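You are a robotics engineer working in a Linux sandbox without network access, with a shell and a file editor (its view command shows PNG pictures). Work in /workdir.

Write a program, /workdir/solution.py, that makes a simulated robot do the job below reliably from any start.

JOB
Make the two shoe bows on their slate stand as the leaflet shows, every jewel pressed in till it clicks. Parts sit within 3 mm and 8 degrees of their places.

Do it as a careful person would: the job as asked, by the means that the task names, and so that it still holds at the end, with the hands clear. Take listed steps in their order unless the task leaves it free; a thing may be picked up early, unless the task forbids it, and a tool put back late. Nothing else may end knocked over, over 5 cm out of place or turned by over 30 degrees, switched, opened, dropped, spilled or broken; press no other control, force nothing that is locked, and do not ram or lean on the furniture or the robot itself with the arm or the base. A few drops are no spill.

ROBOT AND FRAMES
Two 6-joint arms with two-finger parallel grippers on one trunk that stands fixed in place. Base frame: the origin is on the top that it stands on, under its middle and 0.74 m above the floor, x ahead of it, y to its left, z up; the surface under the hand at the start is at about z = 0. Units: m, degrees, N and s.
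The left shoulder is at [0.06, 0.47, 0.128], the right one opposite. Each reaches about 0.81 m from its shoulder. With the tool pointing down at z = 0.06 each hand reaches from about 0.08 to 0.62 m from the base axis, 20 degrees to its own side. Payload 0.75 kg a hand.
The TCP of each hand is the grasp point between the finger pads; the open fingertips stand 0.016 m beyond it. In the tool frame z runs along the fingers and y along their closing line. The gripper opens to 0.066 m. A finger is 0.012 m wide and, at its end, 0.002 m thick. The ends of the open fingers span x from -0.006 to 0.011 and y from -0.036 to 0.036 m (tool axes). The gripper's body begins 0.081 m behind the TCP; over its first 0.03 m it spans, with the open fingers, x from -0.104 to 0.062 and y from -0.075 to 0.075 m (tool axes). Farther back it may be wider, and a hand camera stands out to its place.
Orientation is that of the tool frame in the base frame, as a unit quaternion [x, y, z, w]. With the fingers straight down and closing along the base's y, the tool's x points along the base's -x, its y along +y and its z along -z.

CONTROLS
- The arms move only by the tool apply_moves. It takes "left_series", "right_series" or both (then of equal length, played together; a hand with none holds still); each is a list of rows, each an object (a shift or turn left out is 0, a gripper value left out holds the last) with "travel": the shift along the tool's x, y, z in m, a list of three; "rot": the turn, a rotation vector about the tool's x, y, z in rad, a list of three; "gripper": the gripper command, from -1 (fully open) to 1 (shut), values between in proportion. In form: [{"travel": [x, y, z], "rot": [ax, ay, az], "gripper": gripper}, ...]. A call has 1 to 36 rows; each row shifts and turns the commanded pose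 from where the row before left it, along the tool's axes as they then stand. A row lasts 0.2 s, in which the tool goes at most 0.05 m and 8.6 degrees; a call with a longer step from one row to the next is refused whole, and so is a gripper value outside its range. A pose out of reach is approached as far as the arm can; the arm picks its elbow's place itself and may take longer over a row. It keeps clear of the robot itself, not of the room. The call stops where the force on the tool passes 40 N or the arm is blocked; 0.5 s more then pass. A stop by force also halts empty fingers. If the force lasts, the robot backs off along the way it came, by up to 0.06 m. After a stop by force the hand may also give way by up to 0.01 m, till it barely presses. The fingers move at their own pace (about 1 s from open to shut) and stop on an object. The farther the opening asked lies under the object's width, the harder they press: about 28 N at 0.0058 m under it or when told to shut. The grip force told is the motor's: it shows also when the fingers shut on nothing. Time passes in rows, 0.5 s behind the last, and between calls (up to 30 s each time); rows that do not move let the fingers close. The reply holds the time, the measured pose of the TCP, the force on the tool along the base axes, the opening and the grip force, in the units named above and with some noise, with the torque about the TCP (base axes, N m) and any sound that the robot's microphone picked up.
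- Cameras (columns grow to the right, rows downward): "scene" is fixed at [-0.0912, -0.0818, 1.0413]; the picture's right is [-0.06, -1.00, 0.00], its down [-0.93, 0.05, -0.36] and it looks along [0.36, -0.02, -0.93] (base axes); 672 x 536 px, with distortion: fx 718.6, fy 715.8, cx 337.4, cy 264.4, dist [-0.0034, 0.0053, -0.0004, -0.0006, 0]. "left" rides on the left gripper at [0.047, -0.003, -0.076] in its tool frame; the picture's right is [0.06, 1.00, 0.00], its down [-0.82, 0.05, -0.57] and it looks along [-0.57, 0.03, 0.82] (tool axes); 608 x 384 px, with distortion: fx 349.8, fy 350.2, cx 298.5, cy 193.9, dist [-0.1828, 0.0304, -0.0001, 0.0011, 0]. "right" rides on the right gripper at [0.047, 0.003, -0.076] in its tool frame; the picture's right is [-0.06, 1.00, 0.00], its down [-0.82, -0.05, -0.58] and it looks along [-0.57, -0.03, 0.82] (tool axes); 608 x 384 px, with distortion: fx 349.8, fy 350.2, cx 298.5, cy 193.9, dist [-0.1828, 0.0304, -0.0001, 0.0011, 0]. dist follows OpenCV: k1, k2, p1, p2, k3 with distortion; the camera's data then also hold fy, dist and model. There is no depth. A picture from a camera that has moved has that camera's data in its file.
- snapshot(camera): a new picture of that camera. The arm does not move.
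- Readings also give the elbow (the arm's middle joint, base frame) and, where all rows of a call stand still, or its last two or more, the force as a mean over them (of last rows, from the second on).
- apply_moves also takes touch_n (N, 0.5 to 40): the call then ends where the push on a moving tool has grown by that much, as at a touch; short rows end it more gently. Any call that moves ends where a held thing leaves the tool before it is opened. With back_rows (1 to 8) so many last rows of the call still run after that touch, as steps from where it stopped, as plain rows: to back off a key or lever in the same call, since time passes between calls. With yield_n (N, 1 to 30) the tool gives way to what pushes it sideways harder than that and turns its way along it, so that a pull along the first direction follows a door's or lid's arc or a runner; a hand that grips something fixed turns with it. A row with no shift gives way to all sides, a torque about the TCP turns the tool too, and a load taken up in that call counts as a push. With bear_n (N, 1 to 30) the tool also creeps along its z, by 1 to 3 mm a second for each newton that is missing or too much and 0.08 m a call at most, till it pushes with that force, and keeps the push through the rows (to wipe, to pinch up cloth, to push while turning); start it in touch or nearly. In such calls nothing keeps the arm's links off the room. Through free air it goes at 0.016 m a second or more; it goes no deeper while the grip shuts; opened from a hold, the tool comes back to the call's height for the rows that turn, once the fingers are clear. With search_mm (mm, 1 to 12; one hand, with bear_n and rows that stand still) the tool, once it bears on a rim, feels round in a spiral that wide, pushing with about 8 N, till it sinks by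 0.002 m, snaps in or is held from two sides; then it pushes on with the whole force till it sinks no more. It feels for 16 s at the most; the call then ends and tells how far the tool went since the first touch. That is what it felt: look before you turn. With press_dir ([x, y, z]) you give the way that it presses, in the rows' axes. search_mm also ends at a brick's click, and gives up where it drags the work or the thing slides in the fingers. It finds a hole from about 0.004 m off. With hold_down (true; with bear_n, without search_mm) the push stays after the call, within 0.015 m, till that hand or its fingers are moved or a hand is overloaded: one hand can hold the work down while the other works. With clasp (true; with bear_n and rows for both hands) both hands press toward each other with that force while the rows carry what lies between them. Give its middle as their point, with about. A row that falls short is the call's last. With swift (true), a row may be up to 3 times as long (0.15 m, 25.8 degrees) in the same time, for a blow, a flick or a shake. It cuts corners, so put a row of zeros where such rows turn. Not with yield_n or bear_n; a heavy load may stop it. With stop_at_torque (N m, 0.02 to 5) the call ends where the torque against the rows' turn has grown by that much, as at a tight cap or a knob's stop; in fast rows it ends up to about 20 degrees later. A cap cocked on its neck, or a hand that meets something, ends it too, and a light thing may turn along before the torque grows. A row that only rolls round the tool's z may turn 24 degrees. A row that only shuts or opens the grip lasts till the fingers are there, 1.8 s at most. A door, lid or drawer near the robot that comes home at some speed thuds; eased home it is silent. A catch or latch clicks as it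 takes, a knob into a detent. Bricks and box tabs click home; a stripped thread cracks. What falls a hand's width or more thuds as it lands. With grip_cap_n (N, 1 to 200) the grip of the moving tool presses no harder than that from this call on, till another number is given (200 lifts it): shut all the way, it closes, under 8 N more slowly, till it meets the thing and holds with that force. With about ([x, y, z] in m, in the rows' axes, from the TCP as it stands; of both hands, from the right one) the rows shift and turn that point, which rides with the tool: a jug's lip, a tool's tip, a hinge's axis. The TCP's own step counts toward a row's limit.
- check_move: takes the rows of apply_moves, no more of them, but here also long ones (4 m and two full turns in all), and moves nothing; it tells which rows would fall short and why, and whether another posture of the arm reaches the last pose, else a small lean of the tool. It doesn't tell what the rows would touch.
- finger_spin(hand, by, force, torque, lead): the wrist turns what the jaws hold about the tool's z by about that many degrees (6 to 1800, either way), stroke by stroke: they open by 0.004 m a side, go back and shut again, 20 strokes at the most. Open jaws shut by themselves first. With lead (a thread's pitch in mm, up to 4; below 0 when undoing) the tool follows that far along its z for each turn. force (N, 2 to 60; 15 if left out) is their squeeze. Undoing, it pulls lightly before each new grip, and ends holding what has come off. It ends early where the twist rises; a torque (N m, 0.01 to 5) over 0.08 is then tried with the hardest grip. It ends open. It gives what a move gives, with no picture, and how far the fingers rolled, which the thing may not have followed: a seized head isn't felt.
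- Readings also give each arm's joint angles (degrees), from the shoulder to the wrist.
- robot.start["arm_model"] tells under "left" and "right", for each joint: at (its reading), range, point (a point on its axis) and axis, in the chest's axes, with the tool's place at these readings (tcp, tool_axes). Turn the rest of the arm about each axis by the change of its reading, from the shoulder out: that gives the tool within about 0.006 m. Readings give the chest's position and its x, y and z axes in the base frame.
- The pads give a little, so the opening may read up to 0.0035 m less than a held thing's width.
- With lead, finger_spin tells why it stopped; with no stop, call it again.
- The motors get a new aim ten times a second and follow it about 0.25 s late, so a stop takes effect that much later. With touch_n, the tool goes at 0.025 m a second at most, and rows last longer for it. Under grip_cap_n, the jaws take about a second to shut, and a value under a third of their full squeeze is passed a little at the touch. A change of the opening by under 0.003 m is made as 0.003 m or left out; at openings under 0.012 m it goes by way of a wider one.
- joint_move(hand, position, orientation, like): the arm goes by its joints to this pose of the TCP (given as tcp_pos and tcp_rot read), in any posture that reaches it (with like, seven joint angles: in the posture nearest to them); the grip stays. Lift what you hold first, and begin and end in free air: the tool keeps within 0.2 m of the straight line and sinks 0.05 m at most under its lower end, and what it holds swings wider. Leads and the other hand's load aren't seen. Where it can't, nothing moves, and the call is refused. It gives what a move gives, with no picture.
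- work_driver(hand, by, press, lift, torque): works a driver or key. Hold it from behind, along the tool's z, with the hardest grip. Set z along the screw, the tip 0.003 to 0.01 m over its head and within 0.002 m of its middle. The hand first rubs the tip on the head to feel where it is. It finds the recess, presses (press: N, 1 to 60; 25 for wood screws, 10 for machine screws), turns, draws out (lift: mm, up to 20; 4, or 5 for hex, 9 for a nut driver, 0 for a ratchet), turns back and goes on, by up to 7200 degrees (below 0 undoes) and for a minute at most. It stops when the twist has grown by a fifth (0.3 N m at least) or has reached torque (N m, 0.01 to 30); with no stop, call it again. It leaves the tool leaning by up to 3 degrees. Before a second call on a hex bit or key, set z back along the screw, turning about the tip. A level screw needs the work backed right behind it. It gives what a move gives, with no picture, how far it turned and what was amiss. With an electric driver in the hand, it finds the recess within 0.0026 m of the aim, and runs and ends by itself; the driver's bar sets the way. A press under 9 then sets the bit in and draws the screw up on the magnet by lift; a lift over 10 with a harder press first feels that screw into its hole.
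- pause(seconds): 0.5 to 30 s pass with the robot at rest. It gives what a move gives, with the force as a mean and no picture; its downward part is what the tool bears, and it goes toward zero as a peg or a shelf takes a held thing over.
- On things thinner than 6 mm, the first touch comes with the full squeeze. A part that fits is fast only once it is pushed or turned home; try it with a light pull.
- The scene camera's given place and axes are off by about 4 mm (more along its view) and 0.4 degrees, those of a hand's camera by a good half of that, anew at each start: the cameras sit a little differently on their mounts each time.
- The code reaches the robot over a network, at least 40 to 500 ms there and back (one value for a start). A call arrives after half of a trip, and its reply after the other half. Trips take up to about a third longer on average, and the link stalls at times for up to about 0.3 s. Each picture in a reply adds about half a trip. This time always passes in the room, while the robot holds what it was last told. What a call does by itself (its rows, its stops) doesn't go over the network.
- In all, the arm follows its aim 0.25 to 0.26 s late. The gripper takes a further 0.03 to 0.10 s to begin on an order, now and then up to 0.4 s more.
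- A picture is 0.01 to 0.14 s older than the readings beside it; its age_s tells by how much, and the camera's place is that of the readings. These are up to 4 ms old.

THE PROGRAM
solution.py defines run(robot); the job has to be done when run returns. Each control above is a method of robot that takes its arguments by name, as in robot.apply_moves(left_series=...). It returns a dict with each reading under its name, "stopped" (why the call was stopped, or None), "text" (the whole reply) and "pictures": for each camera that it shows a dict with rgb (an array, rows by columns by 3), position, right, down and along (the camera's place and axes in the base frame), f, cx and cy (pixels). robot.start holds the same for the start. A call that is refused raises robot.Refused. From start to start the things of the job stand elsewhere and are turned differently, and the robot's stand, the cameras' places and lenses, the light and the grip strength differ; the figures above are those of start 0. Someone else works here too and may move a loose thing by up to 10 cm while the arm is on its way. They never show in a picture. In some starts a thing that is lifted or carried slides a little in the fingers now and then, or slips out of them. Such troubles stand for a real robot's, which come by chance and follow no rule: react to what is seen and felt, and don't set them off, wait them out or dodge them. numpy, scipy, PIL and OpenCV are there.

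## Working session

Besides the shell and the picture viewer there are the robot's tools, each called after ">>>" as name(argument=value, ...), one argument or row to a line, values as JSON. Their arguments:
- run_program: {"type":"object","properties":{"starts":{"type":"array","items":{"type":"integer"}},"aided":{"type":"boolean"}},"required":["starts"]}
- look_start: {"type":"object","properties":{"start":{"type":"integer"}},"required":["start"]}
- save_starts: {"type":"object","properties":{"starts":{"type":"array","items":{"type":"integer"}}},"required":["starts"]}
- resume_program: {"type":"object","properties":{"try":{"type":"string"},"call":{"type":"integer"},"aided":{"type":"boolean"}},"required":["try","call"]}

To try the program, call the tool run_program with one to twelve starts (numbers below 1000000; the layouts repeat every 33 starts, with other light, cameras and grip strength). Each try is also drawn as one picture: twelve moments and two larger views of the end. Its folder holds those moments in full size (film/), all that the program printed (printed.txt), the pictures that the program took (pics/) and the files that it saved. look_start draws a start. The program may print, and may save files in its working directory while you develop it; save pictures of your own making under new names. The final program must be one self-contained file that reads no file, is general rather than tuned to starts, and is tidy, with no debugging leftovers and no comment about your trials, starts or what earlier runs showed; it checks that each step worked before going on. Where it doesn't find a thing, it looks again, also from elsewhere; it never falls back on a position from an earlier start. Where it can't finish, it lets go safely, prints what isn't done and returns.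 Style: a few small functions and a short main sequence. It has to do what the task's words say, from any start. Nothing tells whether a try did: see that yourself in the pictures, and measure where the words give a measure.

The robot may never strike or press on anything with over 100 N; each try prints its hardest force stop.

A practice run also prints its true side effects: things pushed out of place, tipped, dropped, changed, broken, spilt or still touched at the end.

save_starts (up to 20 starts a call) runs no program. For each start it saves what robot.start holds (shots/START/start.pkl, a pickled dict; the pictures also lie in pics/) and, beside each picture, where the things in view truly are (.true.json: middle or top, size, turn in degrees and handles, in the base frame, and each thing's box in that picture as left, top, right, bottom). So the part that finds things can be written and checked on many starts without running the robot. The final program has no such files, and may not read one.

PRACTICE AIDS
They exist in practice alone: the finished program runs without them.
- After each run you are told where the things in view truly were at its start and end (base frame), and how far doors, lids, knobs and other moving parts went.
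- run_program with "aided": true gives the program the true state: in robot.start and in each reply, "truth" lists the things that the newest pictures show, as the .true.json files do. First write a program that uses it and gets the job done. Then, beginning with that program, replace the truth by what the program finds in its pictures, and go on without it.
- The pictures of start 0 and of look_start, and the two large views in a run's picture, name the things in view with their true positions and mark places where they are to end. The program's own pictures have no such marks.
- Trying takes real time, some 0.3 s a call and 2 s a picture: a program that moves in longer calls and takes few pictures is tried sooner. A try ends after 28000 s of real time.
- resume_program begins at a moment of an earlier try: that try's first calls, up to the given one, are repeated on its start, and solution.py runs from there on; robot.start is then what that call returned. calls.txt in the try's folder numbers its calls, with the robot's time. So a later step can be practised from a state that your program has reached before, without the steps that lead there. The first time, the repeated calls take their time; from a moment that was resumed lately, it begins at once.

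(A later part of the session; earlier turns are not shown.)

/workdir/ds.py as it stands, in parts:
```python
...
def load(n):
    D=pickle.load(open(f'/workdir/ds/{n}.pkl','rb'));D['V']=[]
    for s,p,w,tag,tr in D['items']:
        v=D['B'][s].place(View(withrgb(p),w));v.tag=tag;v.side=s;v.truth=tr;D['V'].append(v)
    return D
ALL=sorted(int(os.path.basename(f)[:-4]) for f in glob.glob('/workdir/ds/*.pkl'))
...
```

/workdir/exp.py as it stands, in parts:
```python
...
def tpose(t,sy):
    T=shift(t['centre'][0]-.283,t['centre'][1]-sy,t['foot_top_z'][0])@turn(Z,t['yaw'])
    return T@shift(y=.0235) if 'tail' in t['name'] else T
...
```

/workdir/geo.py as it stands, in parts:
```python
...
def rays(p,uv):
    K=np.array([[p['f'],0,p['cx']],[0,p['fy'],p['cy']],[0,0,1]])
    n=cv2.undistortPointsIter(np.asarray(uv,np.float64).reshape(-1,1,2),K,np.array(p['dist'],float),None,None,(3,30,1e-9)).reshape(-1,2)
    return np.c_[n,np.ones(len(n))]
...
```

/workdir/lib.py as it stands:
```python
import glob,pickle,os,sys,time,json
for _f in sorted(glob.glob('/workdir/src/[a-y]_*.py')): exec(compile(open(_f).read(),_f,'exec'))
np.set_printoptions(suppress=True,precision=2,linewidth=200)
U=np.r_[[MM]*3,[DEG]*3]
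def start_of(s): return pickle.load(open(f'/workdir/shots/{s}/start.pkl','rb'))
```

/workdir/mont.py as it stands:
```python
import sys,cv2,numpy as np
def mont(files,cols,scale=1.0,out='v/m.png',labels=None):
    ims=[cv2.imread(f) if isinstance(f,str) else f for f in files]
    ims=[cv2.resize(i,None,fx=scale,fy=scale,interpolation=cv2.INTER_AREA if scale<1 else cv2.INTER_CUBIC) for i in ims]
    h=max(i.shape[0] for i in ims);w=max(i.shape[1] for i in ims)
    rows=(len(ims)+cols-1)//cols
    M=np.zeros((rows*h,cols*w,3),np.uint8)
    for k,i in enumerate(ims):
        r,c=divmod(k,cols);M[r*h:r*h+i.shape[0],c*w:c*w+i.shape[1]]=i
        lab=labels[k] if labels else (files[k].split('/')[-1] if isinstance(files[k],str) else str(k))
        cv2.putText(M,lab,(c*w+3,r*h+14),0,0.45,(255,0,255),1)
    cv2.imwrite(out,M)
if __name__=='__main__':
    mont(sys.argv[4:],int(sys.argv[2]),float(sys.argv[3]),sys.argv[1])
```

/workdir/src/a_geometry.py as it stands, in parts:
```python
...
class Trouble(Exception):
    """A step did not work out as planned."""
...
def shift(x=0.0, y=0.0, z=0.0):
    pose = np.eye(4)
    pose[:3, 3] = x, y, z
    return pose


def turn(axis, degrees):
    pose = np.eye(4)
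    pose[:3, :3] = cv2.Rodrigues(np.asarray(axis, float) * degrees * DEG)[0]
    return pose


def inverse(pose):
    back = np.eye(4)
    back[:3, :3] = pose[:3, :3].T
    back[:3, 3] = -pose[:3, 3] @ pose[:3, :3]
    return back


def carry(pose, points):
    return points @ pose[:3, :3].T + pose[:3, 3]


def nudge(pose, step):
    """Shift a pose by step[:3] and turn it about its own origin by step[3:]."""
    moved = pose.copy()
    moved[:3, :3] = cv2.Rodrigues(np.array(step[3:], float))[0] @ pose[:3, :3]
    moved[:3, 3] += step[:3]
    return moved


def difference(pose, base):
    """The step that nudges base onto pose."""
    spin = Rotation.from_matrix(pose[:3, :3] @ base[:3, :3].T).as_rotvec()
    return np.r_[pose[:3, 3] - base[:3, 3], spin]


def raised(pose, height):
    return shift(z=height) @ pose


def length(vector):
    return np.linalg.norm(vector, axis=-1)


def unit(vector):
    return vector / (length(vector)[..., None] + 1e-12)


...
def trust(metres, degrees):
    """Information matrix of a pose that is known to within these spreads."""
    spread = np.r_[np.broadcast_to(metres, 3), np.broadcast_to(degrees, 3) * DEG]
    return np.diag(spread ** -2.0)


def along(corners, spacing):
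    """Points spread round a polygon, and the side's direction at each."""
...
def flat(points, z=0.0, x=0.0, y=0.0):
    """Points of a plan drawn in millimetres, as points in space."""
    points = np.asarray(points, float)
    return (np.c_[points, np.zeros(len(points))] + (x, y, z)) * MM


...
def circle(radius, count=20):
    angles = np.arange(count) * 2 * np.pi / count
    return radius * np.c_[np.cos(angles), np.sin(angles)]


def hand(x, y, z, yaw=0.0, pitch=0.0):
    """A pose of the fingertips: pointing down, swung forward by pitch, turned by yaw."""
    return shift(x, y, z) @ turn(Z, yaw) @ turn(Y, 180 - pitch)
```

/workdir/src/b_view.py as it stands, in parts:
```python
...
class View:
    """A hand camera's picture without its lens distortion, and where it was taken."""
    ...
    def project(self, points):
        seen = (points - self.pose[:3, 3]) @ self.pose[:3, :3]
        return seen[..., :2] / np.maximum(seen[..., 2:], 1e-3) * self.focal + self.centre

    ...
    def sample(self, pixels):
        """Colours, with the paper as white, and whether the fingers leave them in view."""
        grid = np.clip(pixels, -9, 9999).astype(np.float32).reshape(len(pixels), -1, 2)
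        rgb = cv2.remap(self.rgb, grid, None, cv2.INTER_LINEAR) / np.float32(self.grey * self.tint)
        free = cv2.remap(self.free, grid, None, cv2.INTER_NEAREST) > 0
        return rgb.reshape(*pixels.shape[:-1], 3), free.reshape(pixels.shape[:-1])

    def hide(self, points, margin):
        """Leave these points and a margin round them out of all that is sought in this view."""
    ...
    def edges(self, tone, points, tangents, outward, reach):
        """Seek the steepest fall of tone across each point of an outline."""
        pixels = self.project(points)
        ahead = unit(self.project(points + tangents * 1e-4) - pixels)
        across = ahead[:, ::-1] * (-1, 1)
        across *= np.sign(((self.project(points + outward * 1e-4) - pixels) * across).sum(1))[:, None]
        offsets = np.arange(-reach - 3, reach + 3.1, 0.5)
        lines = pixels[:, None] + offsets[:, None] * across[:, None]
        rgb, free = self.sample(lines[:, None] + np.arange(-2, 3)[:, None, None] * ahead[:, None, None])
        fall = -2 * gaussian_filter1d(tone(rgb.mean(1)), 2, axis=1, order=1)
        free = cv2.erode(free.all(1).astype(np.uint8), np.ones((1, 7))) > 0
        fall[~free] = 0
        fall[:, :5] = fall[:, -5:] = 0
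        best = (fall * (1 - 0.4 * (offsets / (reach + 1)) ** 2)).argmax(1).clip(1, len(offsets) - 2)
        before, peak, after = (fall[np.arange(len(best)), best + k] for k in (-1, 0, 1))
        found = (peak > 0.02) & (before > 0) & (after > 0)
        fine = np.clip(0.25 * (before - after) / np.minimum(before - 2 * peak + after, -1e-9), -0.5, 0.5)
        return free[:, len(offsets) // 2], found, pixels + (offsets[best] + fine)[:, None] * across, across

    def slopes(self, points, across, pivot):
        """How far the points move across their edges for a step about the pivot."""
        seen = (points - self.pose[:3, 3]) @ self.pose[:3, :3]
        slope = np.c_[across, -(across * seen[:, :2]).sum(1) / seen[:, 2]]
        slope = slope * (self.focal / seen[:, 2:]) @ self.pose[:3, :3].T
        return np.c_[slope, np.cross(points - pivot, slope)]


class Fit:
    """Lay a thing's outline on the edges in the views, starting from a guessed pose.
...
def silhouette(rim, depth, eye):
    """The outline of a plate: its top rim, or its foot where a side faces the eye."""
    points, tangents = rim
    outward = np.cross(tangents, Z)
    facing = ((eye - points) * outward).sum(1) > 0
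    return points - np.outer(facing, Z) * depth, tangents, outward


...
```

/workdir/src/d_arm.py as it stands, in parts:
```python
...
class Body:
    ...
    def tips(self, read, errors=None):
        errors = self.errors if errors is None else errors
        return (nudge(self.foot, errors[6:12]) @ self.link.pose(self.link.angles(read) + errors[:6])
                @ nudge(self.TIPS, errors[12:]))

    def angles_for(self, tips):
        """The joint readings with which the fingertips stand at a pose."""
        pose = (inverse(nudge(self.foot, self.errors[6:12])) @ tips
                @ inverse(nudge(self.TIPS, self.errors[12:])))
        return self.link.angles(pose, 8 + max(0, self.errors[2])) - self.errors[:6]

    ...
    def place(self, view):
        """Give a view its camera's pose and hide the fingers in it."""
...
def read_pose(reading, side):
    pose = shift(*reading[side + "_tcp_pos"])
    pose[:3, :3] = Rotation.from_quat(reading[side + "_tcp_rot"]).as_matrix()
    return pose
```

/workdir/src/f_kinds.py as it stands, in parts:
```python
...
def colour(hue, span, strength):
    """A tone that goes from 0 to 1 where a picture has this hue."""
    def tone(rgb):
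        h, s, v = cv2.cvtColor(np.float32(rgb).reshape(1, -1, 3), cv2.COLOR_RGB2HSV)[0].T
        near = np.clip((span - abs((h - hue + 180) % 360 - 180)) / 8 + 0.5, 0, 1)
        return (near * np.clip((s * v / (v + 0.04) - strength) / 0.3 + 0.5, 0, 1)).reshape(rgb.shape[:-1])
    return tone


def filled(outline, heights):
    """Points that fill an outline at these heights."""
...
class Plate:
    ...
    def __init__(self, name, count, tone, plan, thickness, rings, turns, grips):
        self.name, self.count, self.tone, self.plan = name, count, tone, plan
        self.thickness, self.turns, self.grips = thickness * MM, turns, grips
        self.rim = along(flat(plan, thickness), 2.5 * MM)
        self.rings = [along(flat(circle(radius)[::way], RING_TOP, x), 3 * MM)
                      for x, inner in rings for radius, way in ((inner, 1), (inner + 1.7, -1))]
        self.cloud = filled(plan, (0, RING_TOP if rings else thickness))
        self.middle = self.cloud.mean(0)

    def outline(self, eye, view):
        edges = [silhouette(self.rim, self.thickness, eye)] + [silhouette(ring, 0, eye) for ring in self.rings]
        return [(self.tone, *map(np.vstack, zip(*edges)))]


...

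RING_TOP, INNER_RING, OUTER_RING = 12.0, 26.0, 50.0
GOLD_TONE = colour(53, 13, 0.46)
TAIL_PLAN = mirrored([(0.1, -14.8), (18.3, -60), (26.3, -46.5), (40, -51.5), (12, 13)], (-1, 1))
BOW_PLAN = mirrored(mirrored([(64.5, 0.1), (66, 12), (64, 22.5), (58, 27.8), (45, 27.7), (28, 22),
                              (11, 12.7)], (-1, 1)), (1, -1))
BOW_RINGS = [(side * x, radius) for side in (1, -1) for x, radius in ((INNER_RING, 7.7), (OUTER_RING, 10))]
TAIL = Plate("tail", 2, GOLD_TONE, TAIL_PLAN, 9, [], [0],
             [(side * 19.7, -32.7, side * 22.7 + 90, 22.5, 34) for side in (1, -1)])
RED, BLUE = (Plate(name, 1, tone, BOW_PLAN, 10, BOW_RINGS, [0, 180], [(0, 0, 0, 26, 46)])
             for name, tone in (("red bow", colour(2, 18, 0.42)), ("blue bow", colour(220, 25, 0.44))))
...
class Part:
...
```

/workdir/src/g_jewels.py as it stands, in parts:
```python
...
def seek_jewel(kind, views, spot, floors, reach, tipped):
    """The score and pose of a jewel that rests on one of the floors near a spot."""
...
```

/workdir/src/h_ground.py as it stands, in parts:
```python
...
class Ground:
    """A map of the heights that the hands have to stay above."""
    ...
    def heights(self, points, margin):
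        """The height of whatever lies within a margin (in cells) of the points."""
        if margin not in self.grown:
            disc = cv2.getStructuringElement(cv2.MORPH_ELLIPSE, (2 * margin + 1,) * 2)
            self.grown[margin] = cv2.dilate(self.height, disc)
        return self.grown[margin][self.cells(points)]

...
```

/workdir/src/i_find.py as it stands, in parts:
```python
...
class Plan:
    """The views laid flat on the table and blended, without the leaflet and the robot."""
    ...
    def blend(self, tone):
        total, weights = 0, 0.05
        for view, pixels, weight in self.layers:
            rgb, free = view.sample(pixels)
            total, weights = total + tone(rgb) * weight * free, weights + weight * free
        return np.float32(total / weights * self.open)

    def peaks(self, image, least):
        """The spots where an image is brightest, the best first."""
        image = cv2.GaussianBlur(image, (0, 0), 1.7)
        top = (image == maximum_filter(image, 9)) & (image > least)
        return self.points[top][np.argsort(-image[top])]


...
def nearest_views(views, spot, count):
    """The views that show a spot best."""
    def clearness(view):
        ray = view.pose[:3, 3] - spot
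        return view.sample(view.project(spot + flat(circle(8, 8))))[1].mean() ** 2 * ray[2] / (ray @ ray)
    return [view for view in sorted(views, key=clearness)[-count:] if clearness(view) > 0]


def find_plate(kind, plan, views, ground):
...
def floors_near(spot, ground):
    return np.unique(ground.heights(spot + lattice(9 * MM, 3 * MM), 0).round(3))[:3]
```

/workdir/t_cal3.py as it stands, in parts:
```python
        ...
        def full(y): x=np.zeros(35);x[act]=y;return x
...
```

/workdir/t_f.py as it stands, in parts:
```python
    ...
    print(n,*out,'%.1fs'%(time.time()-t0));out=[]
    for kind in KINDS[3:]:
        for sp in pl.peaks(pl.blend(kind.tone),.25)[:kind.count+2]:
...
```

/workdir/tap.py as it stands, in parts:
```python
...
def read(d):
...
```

View /workdir/v/m.png

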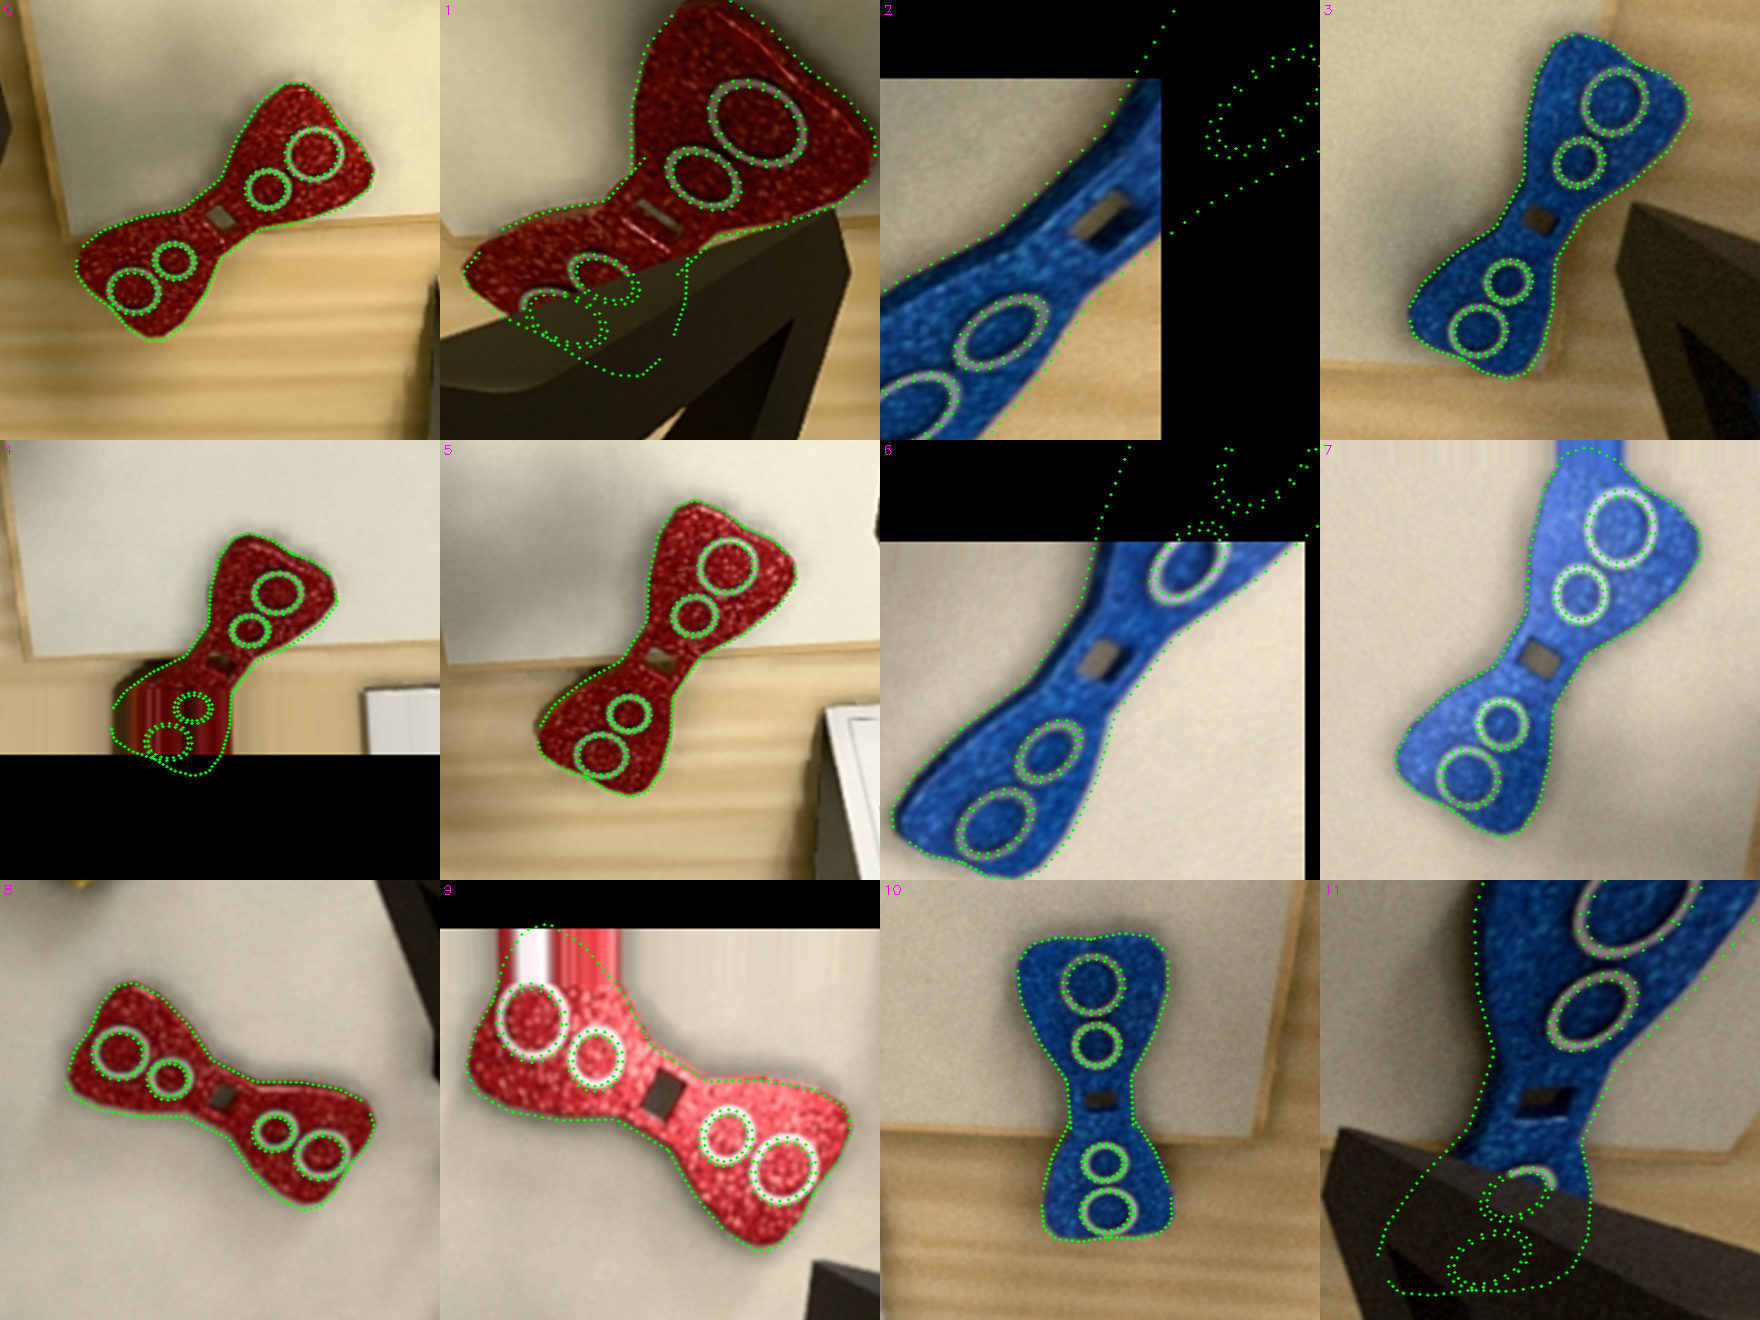

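```bash
cd /workdir; cat > t_x.py <<'E'
from ds import *
R={}
for n in ALL:
    D=load(n);V=[v for v in D['V'] if v.tag!='odd']
    for t in D['T']:
        if ('glitter' in t['name'] or 'tail' in t['name']) and t['tilt']==0:
            kind=TAIL if 'tail' in t['name'] else BLUE if t['centre'][1]>0 else RED
            pose=shift(*t['centre'][:2],t['foot_top_z'][0])@turn(Z,t['yaw'])@shift(y=.0235*(kind is TAIL));W=nearest_views(V,pose[:3,3],4)
            for v in W:
                f=Fit(kind.outline,[v],pose,trust((.7*MM,.7*MM,.1*MM),(.1,.1,1)),(4,3),pose[:3,3]);p=f.pose
                if f.matched<25: continue
                (tone,P,T_,O),=kind.outline(carry(inverse(p),v.pose[:3,3]),v);ax=p[:3,:3].T;Pw=carry(p,P)
                sh,fo,px,ac=v.edges(tone,Pw,T_@ax,O@ax,3);res=((px-v.project(Pw))*ac).sum(1);S=v.slopes(Pw,ac,p[:3,3])
                nr=len(kind.rim[0]);grp=np.where(P[:,2]<1e-4,1,0)
                k=nr
                for j,r in enumerate(kind.rings): grp[k:k+len(r[0])]=2+j%4;k+=len(r[0])
                A=np.zeros((len(P),19));i=np.arange(len(P))
                A[i,grp*3]=(S[:,:3]*(O@ax)).sum(1)*MM;A[i,grp*3+1]=S[:,2]*MM;A[i,grp*3+2]=(S[:,:3]@ax[0])*np.sign(P[:,0])*MM;A[:,18]=1
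                B=np.c_[S[:,0]*MM,S[:,1]*MM,S[:,5]*DEG];m=fo&(abs(res)<2.5);A,B,res,=A[m],B[m],res[m]
                H=B@np.linalg.solve(B.T@B+np.eye(3)*1.,B.T);R.setdefault(kind is TAIL,[]).append((A-H@A,res-H@res))
for k,L in R.items():
    A=np.vstack([l[0] for l in L]);r=np.concatenate([l[1] for l in L])
    for fix in (0,1):
        A2=A.copy();A2[:,18]*=1-fix
        x=np.linalg.solve(A2.T@A2+np.eye(19)*3,A2.T@r);print('tail' if k else 'bow',len(r),r.std().round(2),(r-A2@x).std().round(2),'px',x[18].round(2));print(x[:18].reshape(6,3).T)
E
python3 t_x.py
```

```text
tail 5990 0.78 0.69 px -0.62
[[ 0.66  0.34  0.    0.    0.    0.  ]
 [-1.03  0.01  0.    0.    0.    0.  ]
 [-0.24 -0.24  0.    0.    0.    0.  ]]
tail 5990 0.78 0.71 px 0.0
[[ 0.25  0.01  0.    0.    0.    0.  ]
 [-1.26  0.53  0.    0.    0.    0.  ]
 [-0.27 -0.24  0.    0.    0.    0.  ]]
bow 24975 0.57 0.41 px -0.71
[[ 0.38  0.02 -0.47  0.16 -0.19 -0.06]
 [-2.04  0.49 -0.28 -0.33 -0.32 -0.32]
 [ 0.12  0.21  0.05  0.08  0.09  0.06]]
bow 24975 0.57 0.46 px 0.0
[[-0.16 -0.5  -1.06 -0.37 -0.78 -0.59]
 [-1.88  1.37  0.19  0.13  0.15  0.13]
 [ 0.03  0.16 -0.    0.02 -0.01 -0.05]]
```

```bash
cd /workdir; python3 - <<'E'
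p='src/f_kinds.py';s=open(p).read()
s=s.replace('''    return tone


def filled''','''    tone.bleed = 0.65  # pixels by which the colour ends short of a thing's true edge
    return tone


def filled''')
s=s.replace("along(flat(plan, thickness), 2.5 * MM)","along(flat(plan, BEVEL), 2.5 * MM)").replace("silhouette(self.rim, self.thickness, eye)","silhouette(self.rim, (BEVEL - 0.3) * MM, eye)")
s=s.replace("(inner + 1.7, -1)","(inner + 2, -1)").replace("RING_TOP, INNER_RING, OUTER_RING = 12.0, 26.0, 50.0","BEVEL, RING_TOP, INNER_RING, OUTER_RING = 8.0, 11.7, 26.0, 50.0").replace("(INNER_RING, 7.7), (OUTER_RING, 10)","(INNER_RING, 7.3), (OUTER_RING, 9.8)")
open(p,'w').write(s)
p='src/b_view.py';s=open(p).read()
s=s.replace("""        return free[:, len(offsets) // 2], found, pixels + (offsets[best] + fine)[:, None] * across, across""","""        offset = offsets[best] + fine + getattr(tone, "bleed", 0)
        return free[:, len(offsets) // 2], found, pixels + offset[:, None] * across, across""")
open(p,'w').write(s)
E
cat > t_x.py <<'E'
from ds import *
from mont import mont
R={};IM={}
for n in ALL:
    D=load(n);V=[v for v in D['V'] if v.tag!='odd']
    for t in D['T']:
        if ('glitter' in t['name'] or 'tail' in t['name']) and t['tilt']==0:
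            kind=TAIL if 'tail' in t['name'] else BLUE if t['centre'][1]>0 else RED
            pose=shift(*t['centre'][:2],t['foot_top_z'][0])@turn(Z,t['yaw'])@shift(y=.0235*(kind is TAIL));W=nearest_views(V,pose[:3,3],4)
            for v in W:
                f=Fit(kind.outline,[v],pose,trust((.7*MM,.7*MM,.1*MM),(.1,.1,1)),(4,3),pose[:3,3]);p=f.pose
                if f.matched<25: continue
                (tone,P,T_,O),=kind.outline(carry(inverse(p),v.pose[:3,3]),v);ax=p[:3,:3].T;Pw=carry(p,P)
                sh,fo,px,ac=v.edges(tone,Pw,T_@ax,O@ax,3);res=((px-v.project(Pw))*ac).sum(1);S=v.slopes(Pw,ac,p[:3,3]);k=(S[:,:3]*(O@ax)).sum(1)*MM
                nr=len(kind.rim[0]);m=(fo&(abs(res)<3))[:nr];a=R.setdefault(kind is TAIL,np.zeros((2,nr)));a[0]+=m*(res*k)[:nr];a[1]+=m*(k*k)[:nr]
                e=unit(v.pose[:3,3]-p[:3,3])
                if e[2]>.9 and f.share>.6:
                    x,y=np.meshgrid(np.arange(-20,20.01,.1),np.arange(20,-20.01,-.1));rgb,fr=v.sample(v.project(carry(p,np.dstack([x,y,x*0+kind.thickness/MM])*MM)))
                    if fr.all(): IM.setdefault(kind is TAIL,[]).append(kind.tone(rgb))
ims=[]
for k,kind in((True,TAIL),(False,RED)):
    off=R[k][0]/R[k][1];P,T_=kind.rim;Q=P/MM+np.cross(T_,Z)*off[:,None];im=np.full((900,1100,3),255,np.uint8)
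    f=lambda q:(int(550+q[0]*8),int(350-q[1]*8))
    cv2.polylines(im,[np.int32([f(q) for q in kind.plan])],True,(0,0,0))
    for q in P/MM+np.cross(T_,Z)*off[:,None]*3: cv2.circle(im,f(q),2,(0,0,255),-1)
    m=np.mean(IM[k],0);print(len(IM[k]));h=m<.55;ys,xs=np.nonzero(h[120:281,120:281]);print('hole',(xs.mean()-80)/10,-(ys.mean()-80)/10,h[200,100:300].sum()/10,h[100:300,200].sum()/10)
    im[-401:,:401]=np.uint8(m*255)[...,None];cv2.drawMarker(im,(200,900-201),(0,0,255));ims.append(im)
    side=np.cumsum(np.r_[0,length(np.diff(T_,axis=0))>1e-3])
    print([(off[side==i][:3].mean().round(1),off[side==i][-3:].mean().round(1)) for i in range(side.max()+1)].__repr__().replace('np.float64',''))
mont(ims,2,.8,'v/m.png')
E
python3 t_x.py
```

```text
15
hole 0.38488606417609644 -0.1913501782669357 6.7 10.5
[((0.6), (0.4)), ((0.1), (0.7)), ((1.1), (0.6)), ((-0.1), (0.1)), ((-0.1), (0.1)), ((0.0), (-0.1)), ((0.5), (0.8)), ((0.7), (-0.0)), ((0.2), (0.4)), ((-0.4), (-0.4))]
28
hole -0.16979549524078835 -0.07212326830647413 9.1 12.9
[((0.1), (0.2)), ((0.2), (0.2)), ((0.0), (0.0)), ((-0.1), (-0.0)), ((-0.1), (0.1)), ((0.1), (0.1)), ((0.1), (0.2)), ((0.1), (0.0)), ((0.0), (-0.2)), ((0.0), (-0.0)), ((0.0), (0.0)), ((0.2), (0.2)), ((0.1), (0.1)), ((0.2), (0.2)), ((0.2), (0.2)), ((0.2), (0.2)), ((-0.1), (-0.1)), ((-0.1), (-0.0)), ((-0.2), (0.0)), ((0.0), (0.1)), ((0.1), (0.1)), ((0.0), (0.0)), ((0.1), (-0.3)), ((-0.1), (-0.1)), ((-0.0), (-0.0)), ((0.2), (0.2)), ((0.1), (0.1)), ((0.1), (0.1))]
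```

View /workdir/v/m.png

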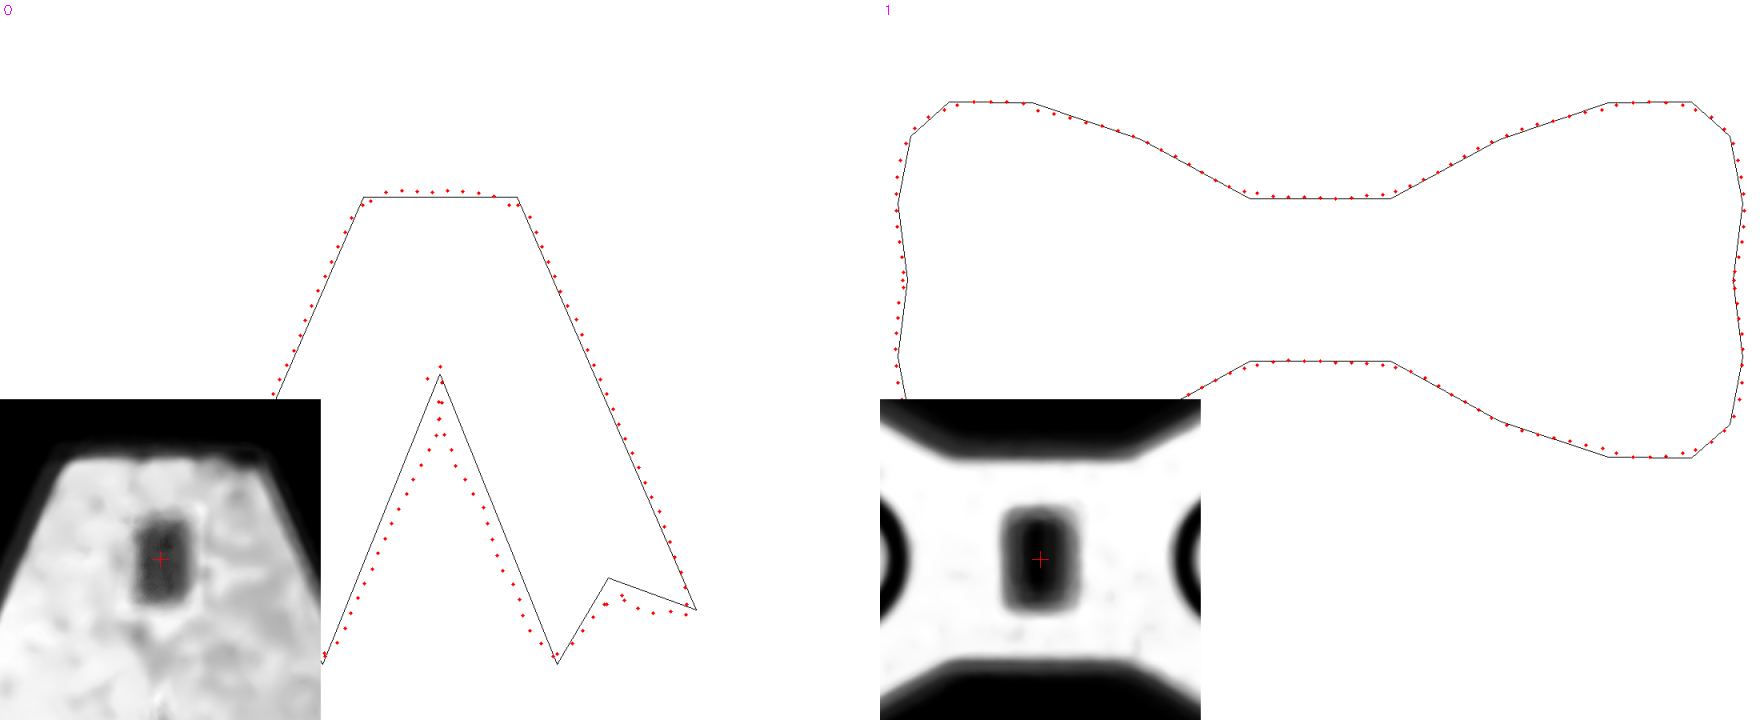

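```bash
cd /workdir; sed -i 's/\[(0.1, -14.8), (18.3, -60), (26.3, -46.5), (40, -51.5), (12, 13)\]/[(0.1, -16.2), (17.9, -60.2), (26.3, -47.4), (40, -51.8), (12, 13.2)]/' src/f_kinds.py; sed -i 's/for kind in KINDS\[3:\]:/for kind in []:/' t_f.py; python3 t_f.py | grep -v '^   '
```

```text
3 t[ 0  1 -1] y-1 t0/0 t[ 1 -1 -1] y1 t1/0 r[0 0 1] y-0 t1/0 b[0 0 0] y-0 t1/0 1.5s
4 t[-1  0 -1] y-0 t11/12 t[-1  0  0] y-0 t10/9 r[-1  0  1] y-0 t0/0 b[0 0 0] y-0 t0/0 1.6s
6 t[ 0 -1  0] y0 t11/11 t[-1  0  0] y-0 t0/0 r[0 0 0] y-0 t0/0 b[-1  0  1] y-0 t1/0 1.5s
7 t[-1  0 -1] y-1 t2/0 t[ 0 -1  0] y0 t0/0 r[0 0 0] y1 t1/0 b[0 0 1] y0 t2/0 1.5s
8 t[-1 -1 -1] y0 t0/0 t[ 0  1 -1] y-1 t1/0 r[-1  0  0] y0 t0/0 b[0 0 1] y0 t0/0 1.5s
10 t[-1 -1 -1] y1 t0/0 t[-1  0 -2] y-0 t1/0 r[-1  0  1] y-0 t0/0 b[0 0 0] y-0 t1/0 1.6s
14 t[-1  0 -1] y0 t1/0 t[0 0 0] y-1 t3/0 r[0 0 0] y1 t1/0 b[0 0 1] y-0 t0/0 1.6s
15 t[ 0 -1 -1] y-0 t2/0 t[ 0  1 -1] y1 t1/0 r[0 0 0] y0 t1/0 b[0 0 1] y1 t0/0 1.5s
18 t[ 0  0 -1] y-1 t0/0 t[ 0  1 -1] y-0 t1/0 r[0 0 1] y-0 t0/0 b[0 0 0] y-0 t0/0 1.5s
20 t[0 0 0] y0 t10/10 t[ 0  0 -1] y0 t13/15 r[0 0 0] y-0 t0/0 b[0 0 0] y0 t1/0 1.5s
22 t[1 1 0] y-1 t0/0 t[0 0 0] y0 t0/0 r[0 0 1] y-0 t1/0 b[0 0 0] y-0 t0/0 1.6s
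23 t[ 0  0 -1] y0 t13/13 t[ 0 -1 -1] y0 t1/0 r[0 0 0] y0 t1/0 b[0 0 0] y0 t0/0 1.5s
26 t[ 0  0 -1] y-1 t0/0 t[ 0  0 -3] y-0 t5/11 r[0 0 0] y-0 t0/0 b[0 0 0] y0 t0/0 1.5s
27 t[ 0  0 -1] y-0 t2/0 t[0 0 0] y-0 t9/9 r[0 0 0] y1 t0/0 b[0 0 1] y-1 t0/0 1.5s
28 t[-1  0 -1] y0 t13/15 t[0 0 0] y-0 t10/10 r[0 0 1] y-1 t0/0 b[0 0 0] y0 t0/0 1.7s
```

```bash
cd /workdir; cat > src/e_motion.py <<'E'
class Arm(Body):
    """Moves one arm in the slate's frame and takes its pictures."""

    OPEN = 66 * MM

    def __init__(self, robot, side):
        super().__init__(robot.start, side)
        self.robot, self.side, self.sign = robot, side, 1 if side == "left" else -1
        self.snaps, self.lead = 0, np.zeros(6)
        self.note(robot.start)
        self.aim = self.read

    def note(self, reading):
        self.stopped, self.read = reading.get("stopped"), read_pose(reading, self.side)
        self.width, self.force = reading[self.side + "_width"], np.array(reading[self.side + "_ft_force"])
        heard = [line for line in reading.get("text", "").splitlines() if line.startswith("heard")]
        self.snaps += any("snap" in line or "click" in line for line in heard)

    @property
    def here(self):
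        return self.tips(self.read)

    def send(self, aims, width=None, **options):
        """Lead the command through poses given as the robot reads them."""
        for start in range(0, len(aims), 36):
            rows = []
            for aim in aims[start:start + 36]:
                step = difference(inverse(self.aim) @ aim, np.eye(4))
                rows.append({"travel": step[:3].tolist(), "rot": step[3:].tolist()})
                if width is not None:
                    rows[-1]["gripper"] = float(np.clip(1 - 2 * width / self.OPEN, -1, 1))
                self.aim = aim
            self.note(self.robot.apply_moves(**{self.side + "_series": rows}, **options))
            if self.stopped and not options:
                self.aim = self.read
                raise Trouble(f"the {self.side} arm was stopped: {self.stopped}")

    def grip(self, width):
        self.send([self.aim], width)

    def sink(self, depth, **options):
        """Lower the command straight down, or raise it for a depth below zero."""
        count = math.ceil(abs(depth) / (5 * MM) + 1e-6)
        self.send([raised(self.aim, -depth * (k + 1) / count) for k in range(count)], **options)

    def line(self, start, goal, stride):
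        """Poses on a straight way, turning the way round that the wrist allows."""
        step, ends = difference(goal, start), (self.link.angles(start), self.link.angles(goal))
        wide = abs(ends[1] - ends[0])[3:].max() > 40
        count = max(1, math.ceil(length(step[:3]) / stride), math.ceil(length(step[3:]) / (8 * DEG)))
        for count in range(count, count + 60):
            poses = []
            for part in np.arange(1, count + 1) / count:
                pose = nudge(start, step * part)
                if wide:
                    pose[:3, :3] = self.link.pose(ends[0] + (ends[1] - ends[0]) * part)[:3, :3]
                poses.append(self.link.pose(self.link.angles(pose, 7)))
            steps = np.array([difference(b, a) for a, b in zip([start] + poses, poses)])
            if length(steps[:, 3:]).max() < 8.3 * DEG and length(steps[:, :3]).max() < 0.048:
                return poses
        raise Trouble("the arm has no smooth way there")

    def through(self, postures):
        aims = [self.aim]
        for angles in postures:
            aims += self.line(aims[-1], self.link.pose(angles), 0.04)
        return aims[1:]

    def move(self, *goals, width=None):
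        """Take the fingertips through these poses."""
        self.send(self.through(map(self.angles_for, goals)), width)

    def swoop(self, goal, *before, width=None):
        """Come down on a pose with every joint turning one known way, so that friction repeats."""
        slack = self.angles_for(raised(goal, 32 * MM)) + (1.2, 0, 0, 1.5, 0, 1.5)
        descent = [self.angles_for(raised(goal, height * MM)) for height in (24, 15, 7, 2, 0, 0)]
        self.send(self.through([self.angles_for(pose) for pose in before]
                               + [angles + self.lead for angles in [slack, slack] + descent]), width)
        self.lead = np.clip(self.link.angles(self.aim) - self.link.angles(self.read), -6, 6)

    def settle(self, goal, within):
        """Repeat the swoop till the fingertips stand this near to a pose."""
        for tries in range(6):
            miss = difference(goal, self.here)
            if length(miss[:2]) < within * (1 + tries / 4) and abs(miss[2]) < 1.5 * MM and length(miss[3:]) < DEG:
                break
            self.swoop(goal, raised(self.here, 12 * MM))

    def picture(self):
        picture = self.robot.snapshot(camera=self.side)["pictures"][self.side]
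        view = View(picture, self.width)
        self.read = view.read @ inverse(self.lens)
        return self.place(view)

    def vantage(self, target, distance, yaw, pitch):
        """The pose from which a target shows just beyond the fingertips, so far from them."""
        pose = hand(*target, yaw, pitch)
        return pose @ shift(*unit(self.mount[:3, 3]) * distance)


E
cat > t_x.py <<'E'
from ds import *
def tkind(t): return KNOT if 'knot' in t['name'] else (GREEN if t['size'][0]<.016 else YELLOW) if 'round' in t['name'] else TAIL if 'tail' in t['name'] else (BLUE if t['centre'][1]>0 else RED) if 'glitter' in t['name'] else None
for n in ALL:
    D=load(n);V=[v for v in D['V'] if v.tag!='odd'];t0=time.time();G=Ground(list(D['B'].values()),np.eye(4),[]);pl=Plan(V,G,.02);out=[];parts=[]
    def add(p):
        parts.append(p)
        for v in V: v.hide(carry(p.pose,p.kind.cloud),3*MM)
    for kind in KINDS[:3]:
        for _ in range(kind.count): add(find_plate(kind,pl,V,G))
    for kind in KINDS[3:]:
        for sp in pl.peaks(pl.blend(kind.tone),.25)[:kind.count+2]:
            s,pose=seek_jewel(kind,nearest_views(V,sp,3),sp,floors_near(sp,G),7.5*MM,False)
            if s>.8: add(Part(kind,pose))
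    pl=Plan(V,G,.012);o=pl.blend(oddness);o=o-median_filter(o,(21,1));G2=Ground(list(D['B'].values()),np.eye(4),parts)
    odd=[t for t in D['T'] if 'jewel' in t['name'] and t['tilt']>3];t0=time.time()
    for sp in pl.peaks(o,.05)[:40]:
        if G2.heights(sp[None],3)[0]>.025 and not (sp[0]>.2 and sp[0]<.236 and abs(sp[1])<.24): continue
        sp[2]=floors_near(sp,G)[0]+.008
        s=max(seek_jewel(k,nearest_views(V,sp,3),sp,floors_near(sp,G),7.5*MM,True)[0] for k in(GREEN,YELLOW)) if len(out)<8 else 0
        d=min(length(t['centre'][:2]-sp[:2]) for t in odd)/MM
        if len(out)<8 or d<12: out.append('%s(%d,%d)%.2f'%('*%d'%d if d<12 else '',sp[0]/MM,sp[1]/MM,s))
    print(n,len(odd),*out,'%.0fs'%(time.time()-t0))
E
python3 t_x.py
```

```text
3 2 (190,-365)0.13 (-47,368)0.17 *4(216,2)1.47 (-61,388)0.24 (-57,-281)0.31 (-27,394)-0.14 (-139,-449)0.37 (158,396)0.16 7s
4 1 (-95,238)0.26 *2(220,-119)0.86 (16,378)0.35 (128,-349)0.10 (240,-221)0.11 (42,426)-0.03 (-195,-137)0.08 (228,224)0.08 7s
6 1 (-95,308)0.42 (-21,-365)0.28 *5(216,-11)1.12 (240,-217)0.13 (42,-371)0.28 (-133,390)0.32 (-27,-399)0.43 (-173,352)0.39 6s
7 1 (-63,316)0.40 (-47,352)-0.04 (214,-81)0.67 (240,-227)0.19 *11(216,-99)0.65 (240,-213)0.25 (42,-255)-0.03 (-51,-387)0.36 8s
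8 1 (184,-139)0.18 (182,-367)0.09 *0(220,106)1.00 (-133,440)0.36 (-51,-389)0.23 (238,-225)0.12 (-165,408)0.44 (230,224)0.15 8s
10 1 (60,380)0.38 (-235,-155)0.28 (106,386)0.86 (-163,458)0.48 *10(216,18)0.85 (-11,-195)0.49 (-181,446)0.64 (54,436)0.11 7s
14 2 (-9,368)0.09 (16,362)0.17 (-11,332)0.10 *1(222,132)0.92 (-1,-411)0.12 (220,118)0.74 (94,28)-0.13 (-193,-159)0.10 *7(222,184)0.00 7s
15 1 (-207,-169)0.58 (-89,-323)0.34 (-67,-359)0.54 (240,-215)1.06 (-165,454)0.53 *5(222,-221)1.48 (238,220)0.14 (204,340)0.39 7s
18 1 (-41,-351)0.26 (-7,364)0.06 (232,-213)0.25 (-67,368)0.14 *3(230,-235)1.29 (-33,360)0.00 (-203,-67)-0.28 (156,392)0.05 7s
20 1 (-85,260)1.04 *6(216,54)1.29 (-109,-291)0.33 (104,-357)0.18 (134,-355)0.18 (226,154)0.20 (238,-229)0.29 (-51,-389)0.24 8s
22 1 (-59,-227)0.41 *7(216,30)1.37 (202,168)0.65 (156,-355)0.14 (228,152)0.38 (230,-39)0.26 (142,-387)0.53 (-201,86)0.26 8s
23 1 (-99,336)0.14 (-55,352)0.25 *4(222,-241)0.93 (-67,-363)0.19 (-65,-311)0.22 (164,-383)0.31 (204,296)0.44 (204,250)0.34 8s
26 2 (-107,-267)-0.02 (8,348)-0.01 *4(218,100)1.12 *2(220,-155)1.08 (150,-387)0.23 (-19,406)0.01 (240,228)0.16 (212,320)0.47 8s
27 1 (-117,-293)0.34 *6(216,28)1.29 (-41,366)0.06 (-77,358)0.23 (-71,394)0.16 (158,262)0.13 (240,218)0.12 (190,-409)0.19 7s
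28 2 (-85,246)0.80 (-203,-131)0.11 (-117,-235)0.15 *2(220,80)1.10 (-167,456)0.51 *2(220,-241)1.02 (-203,-251)0.65 (228,224)0.12 7s
```

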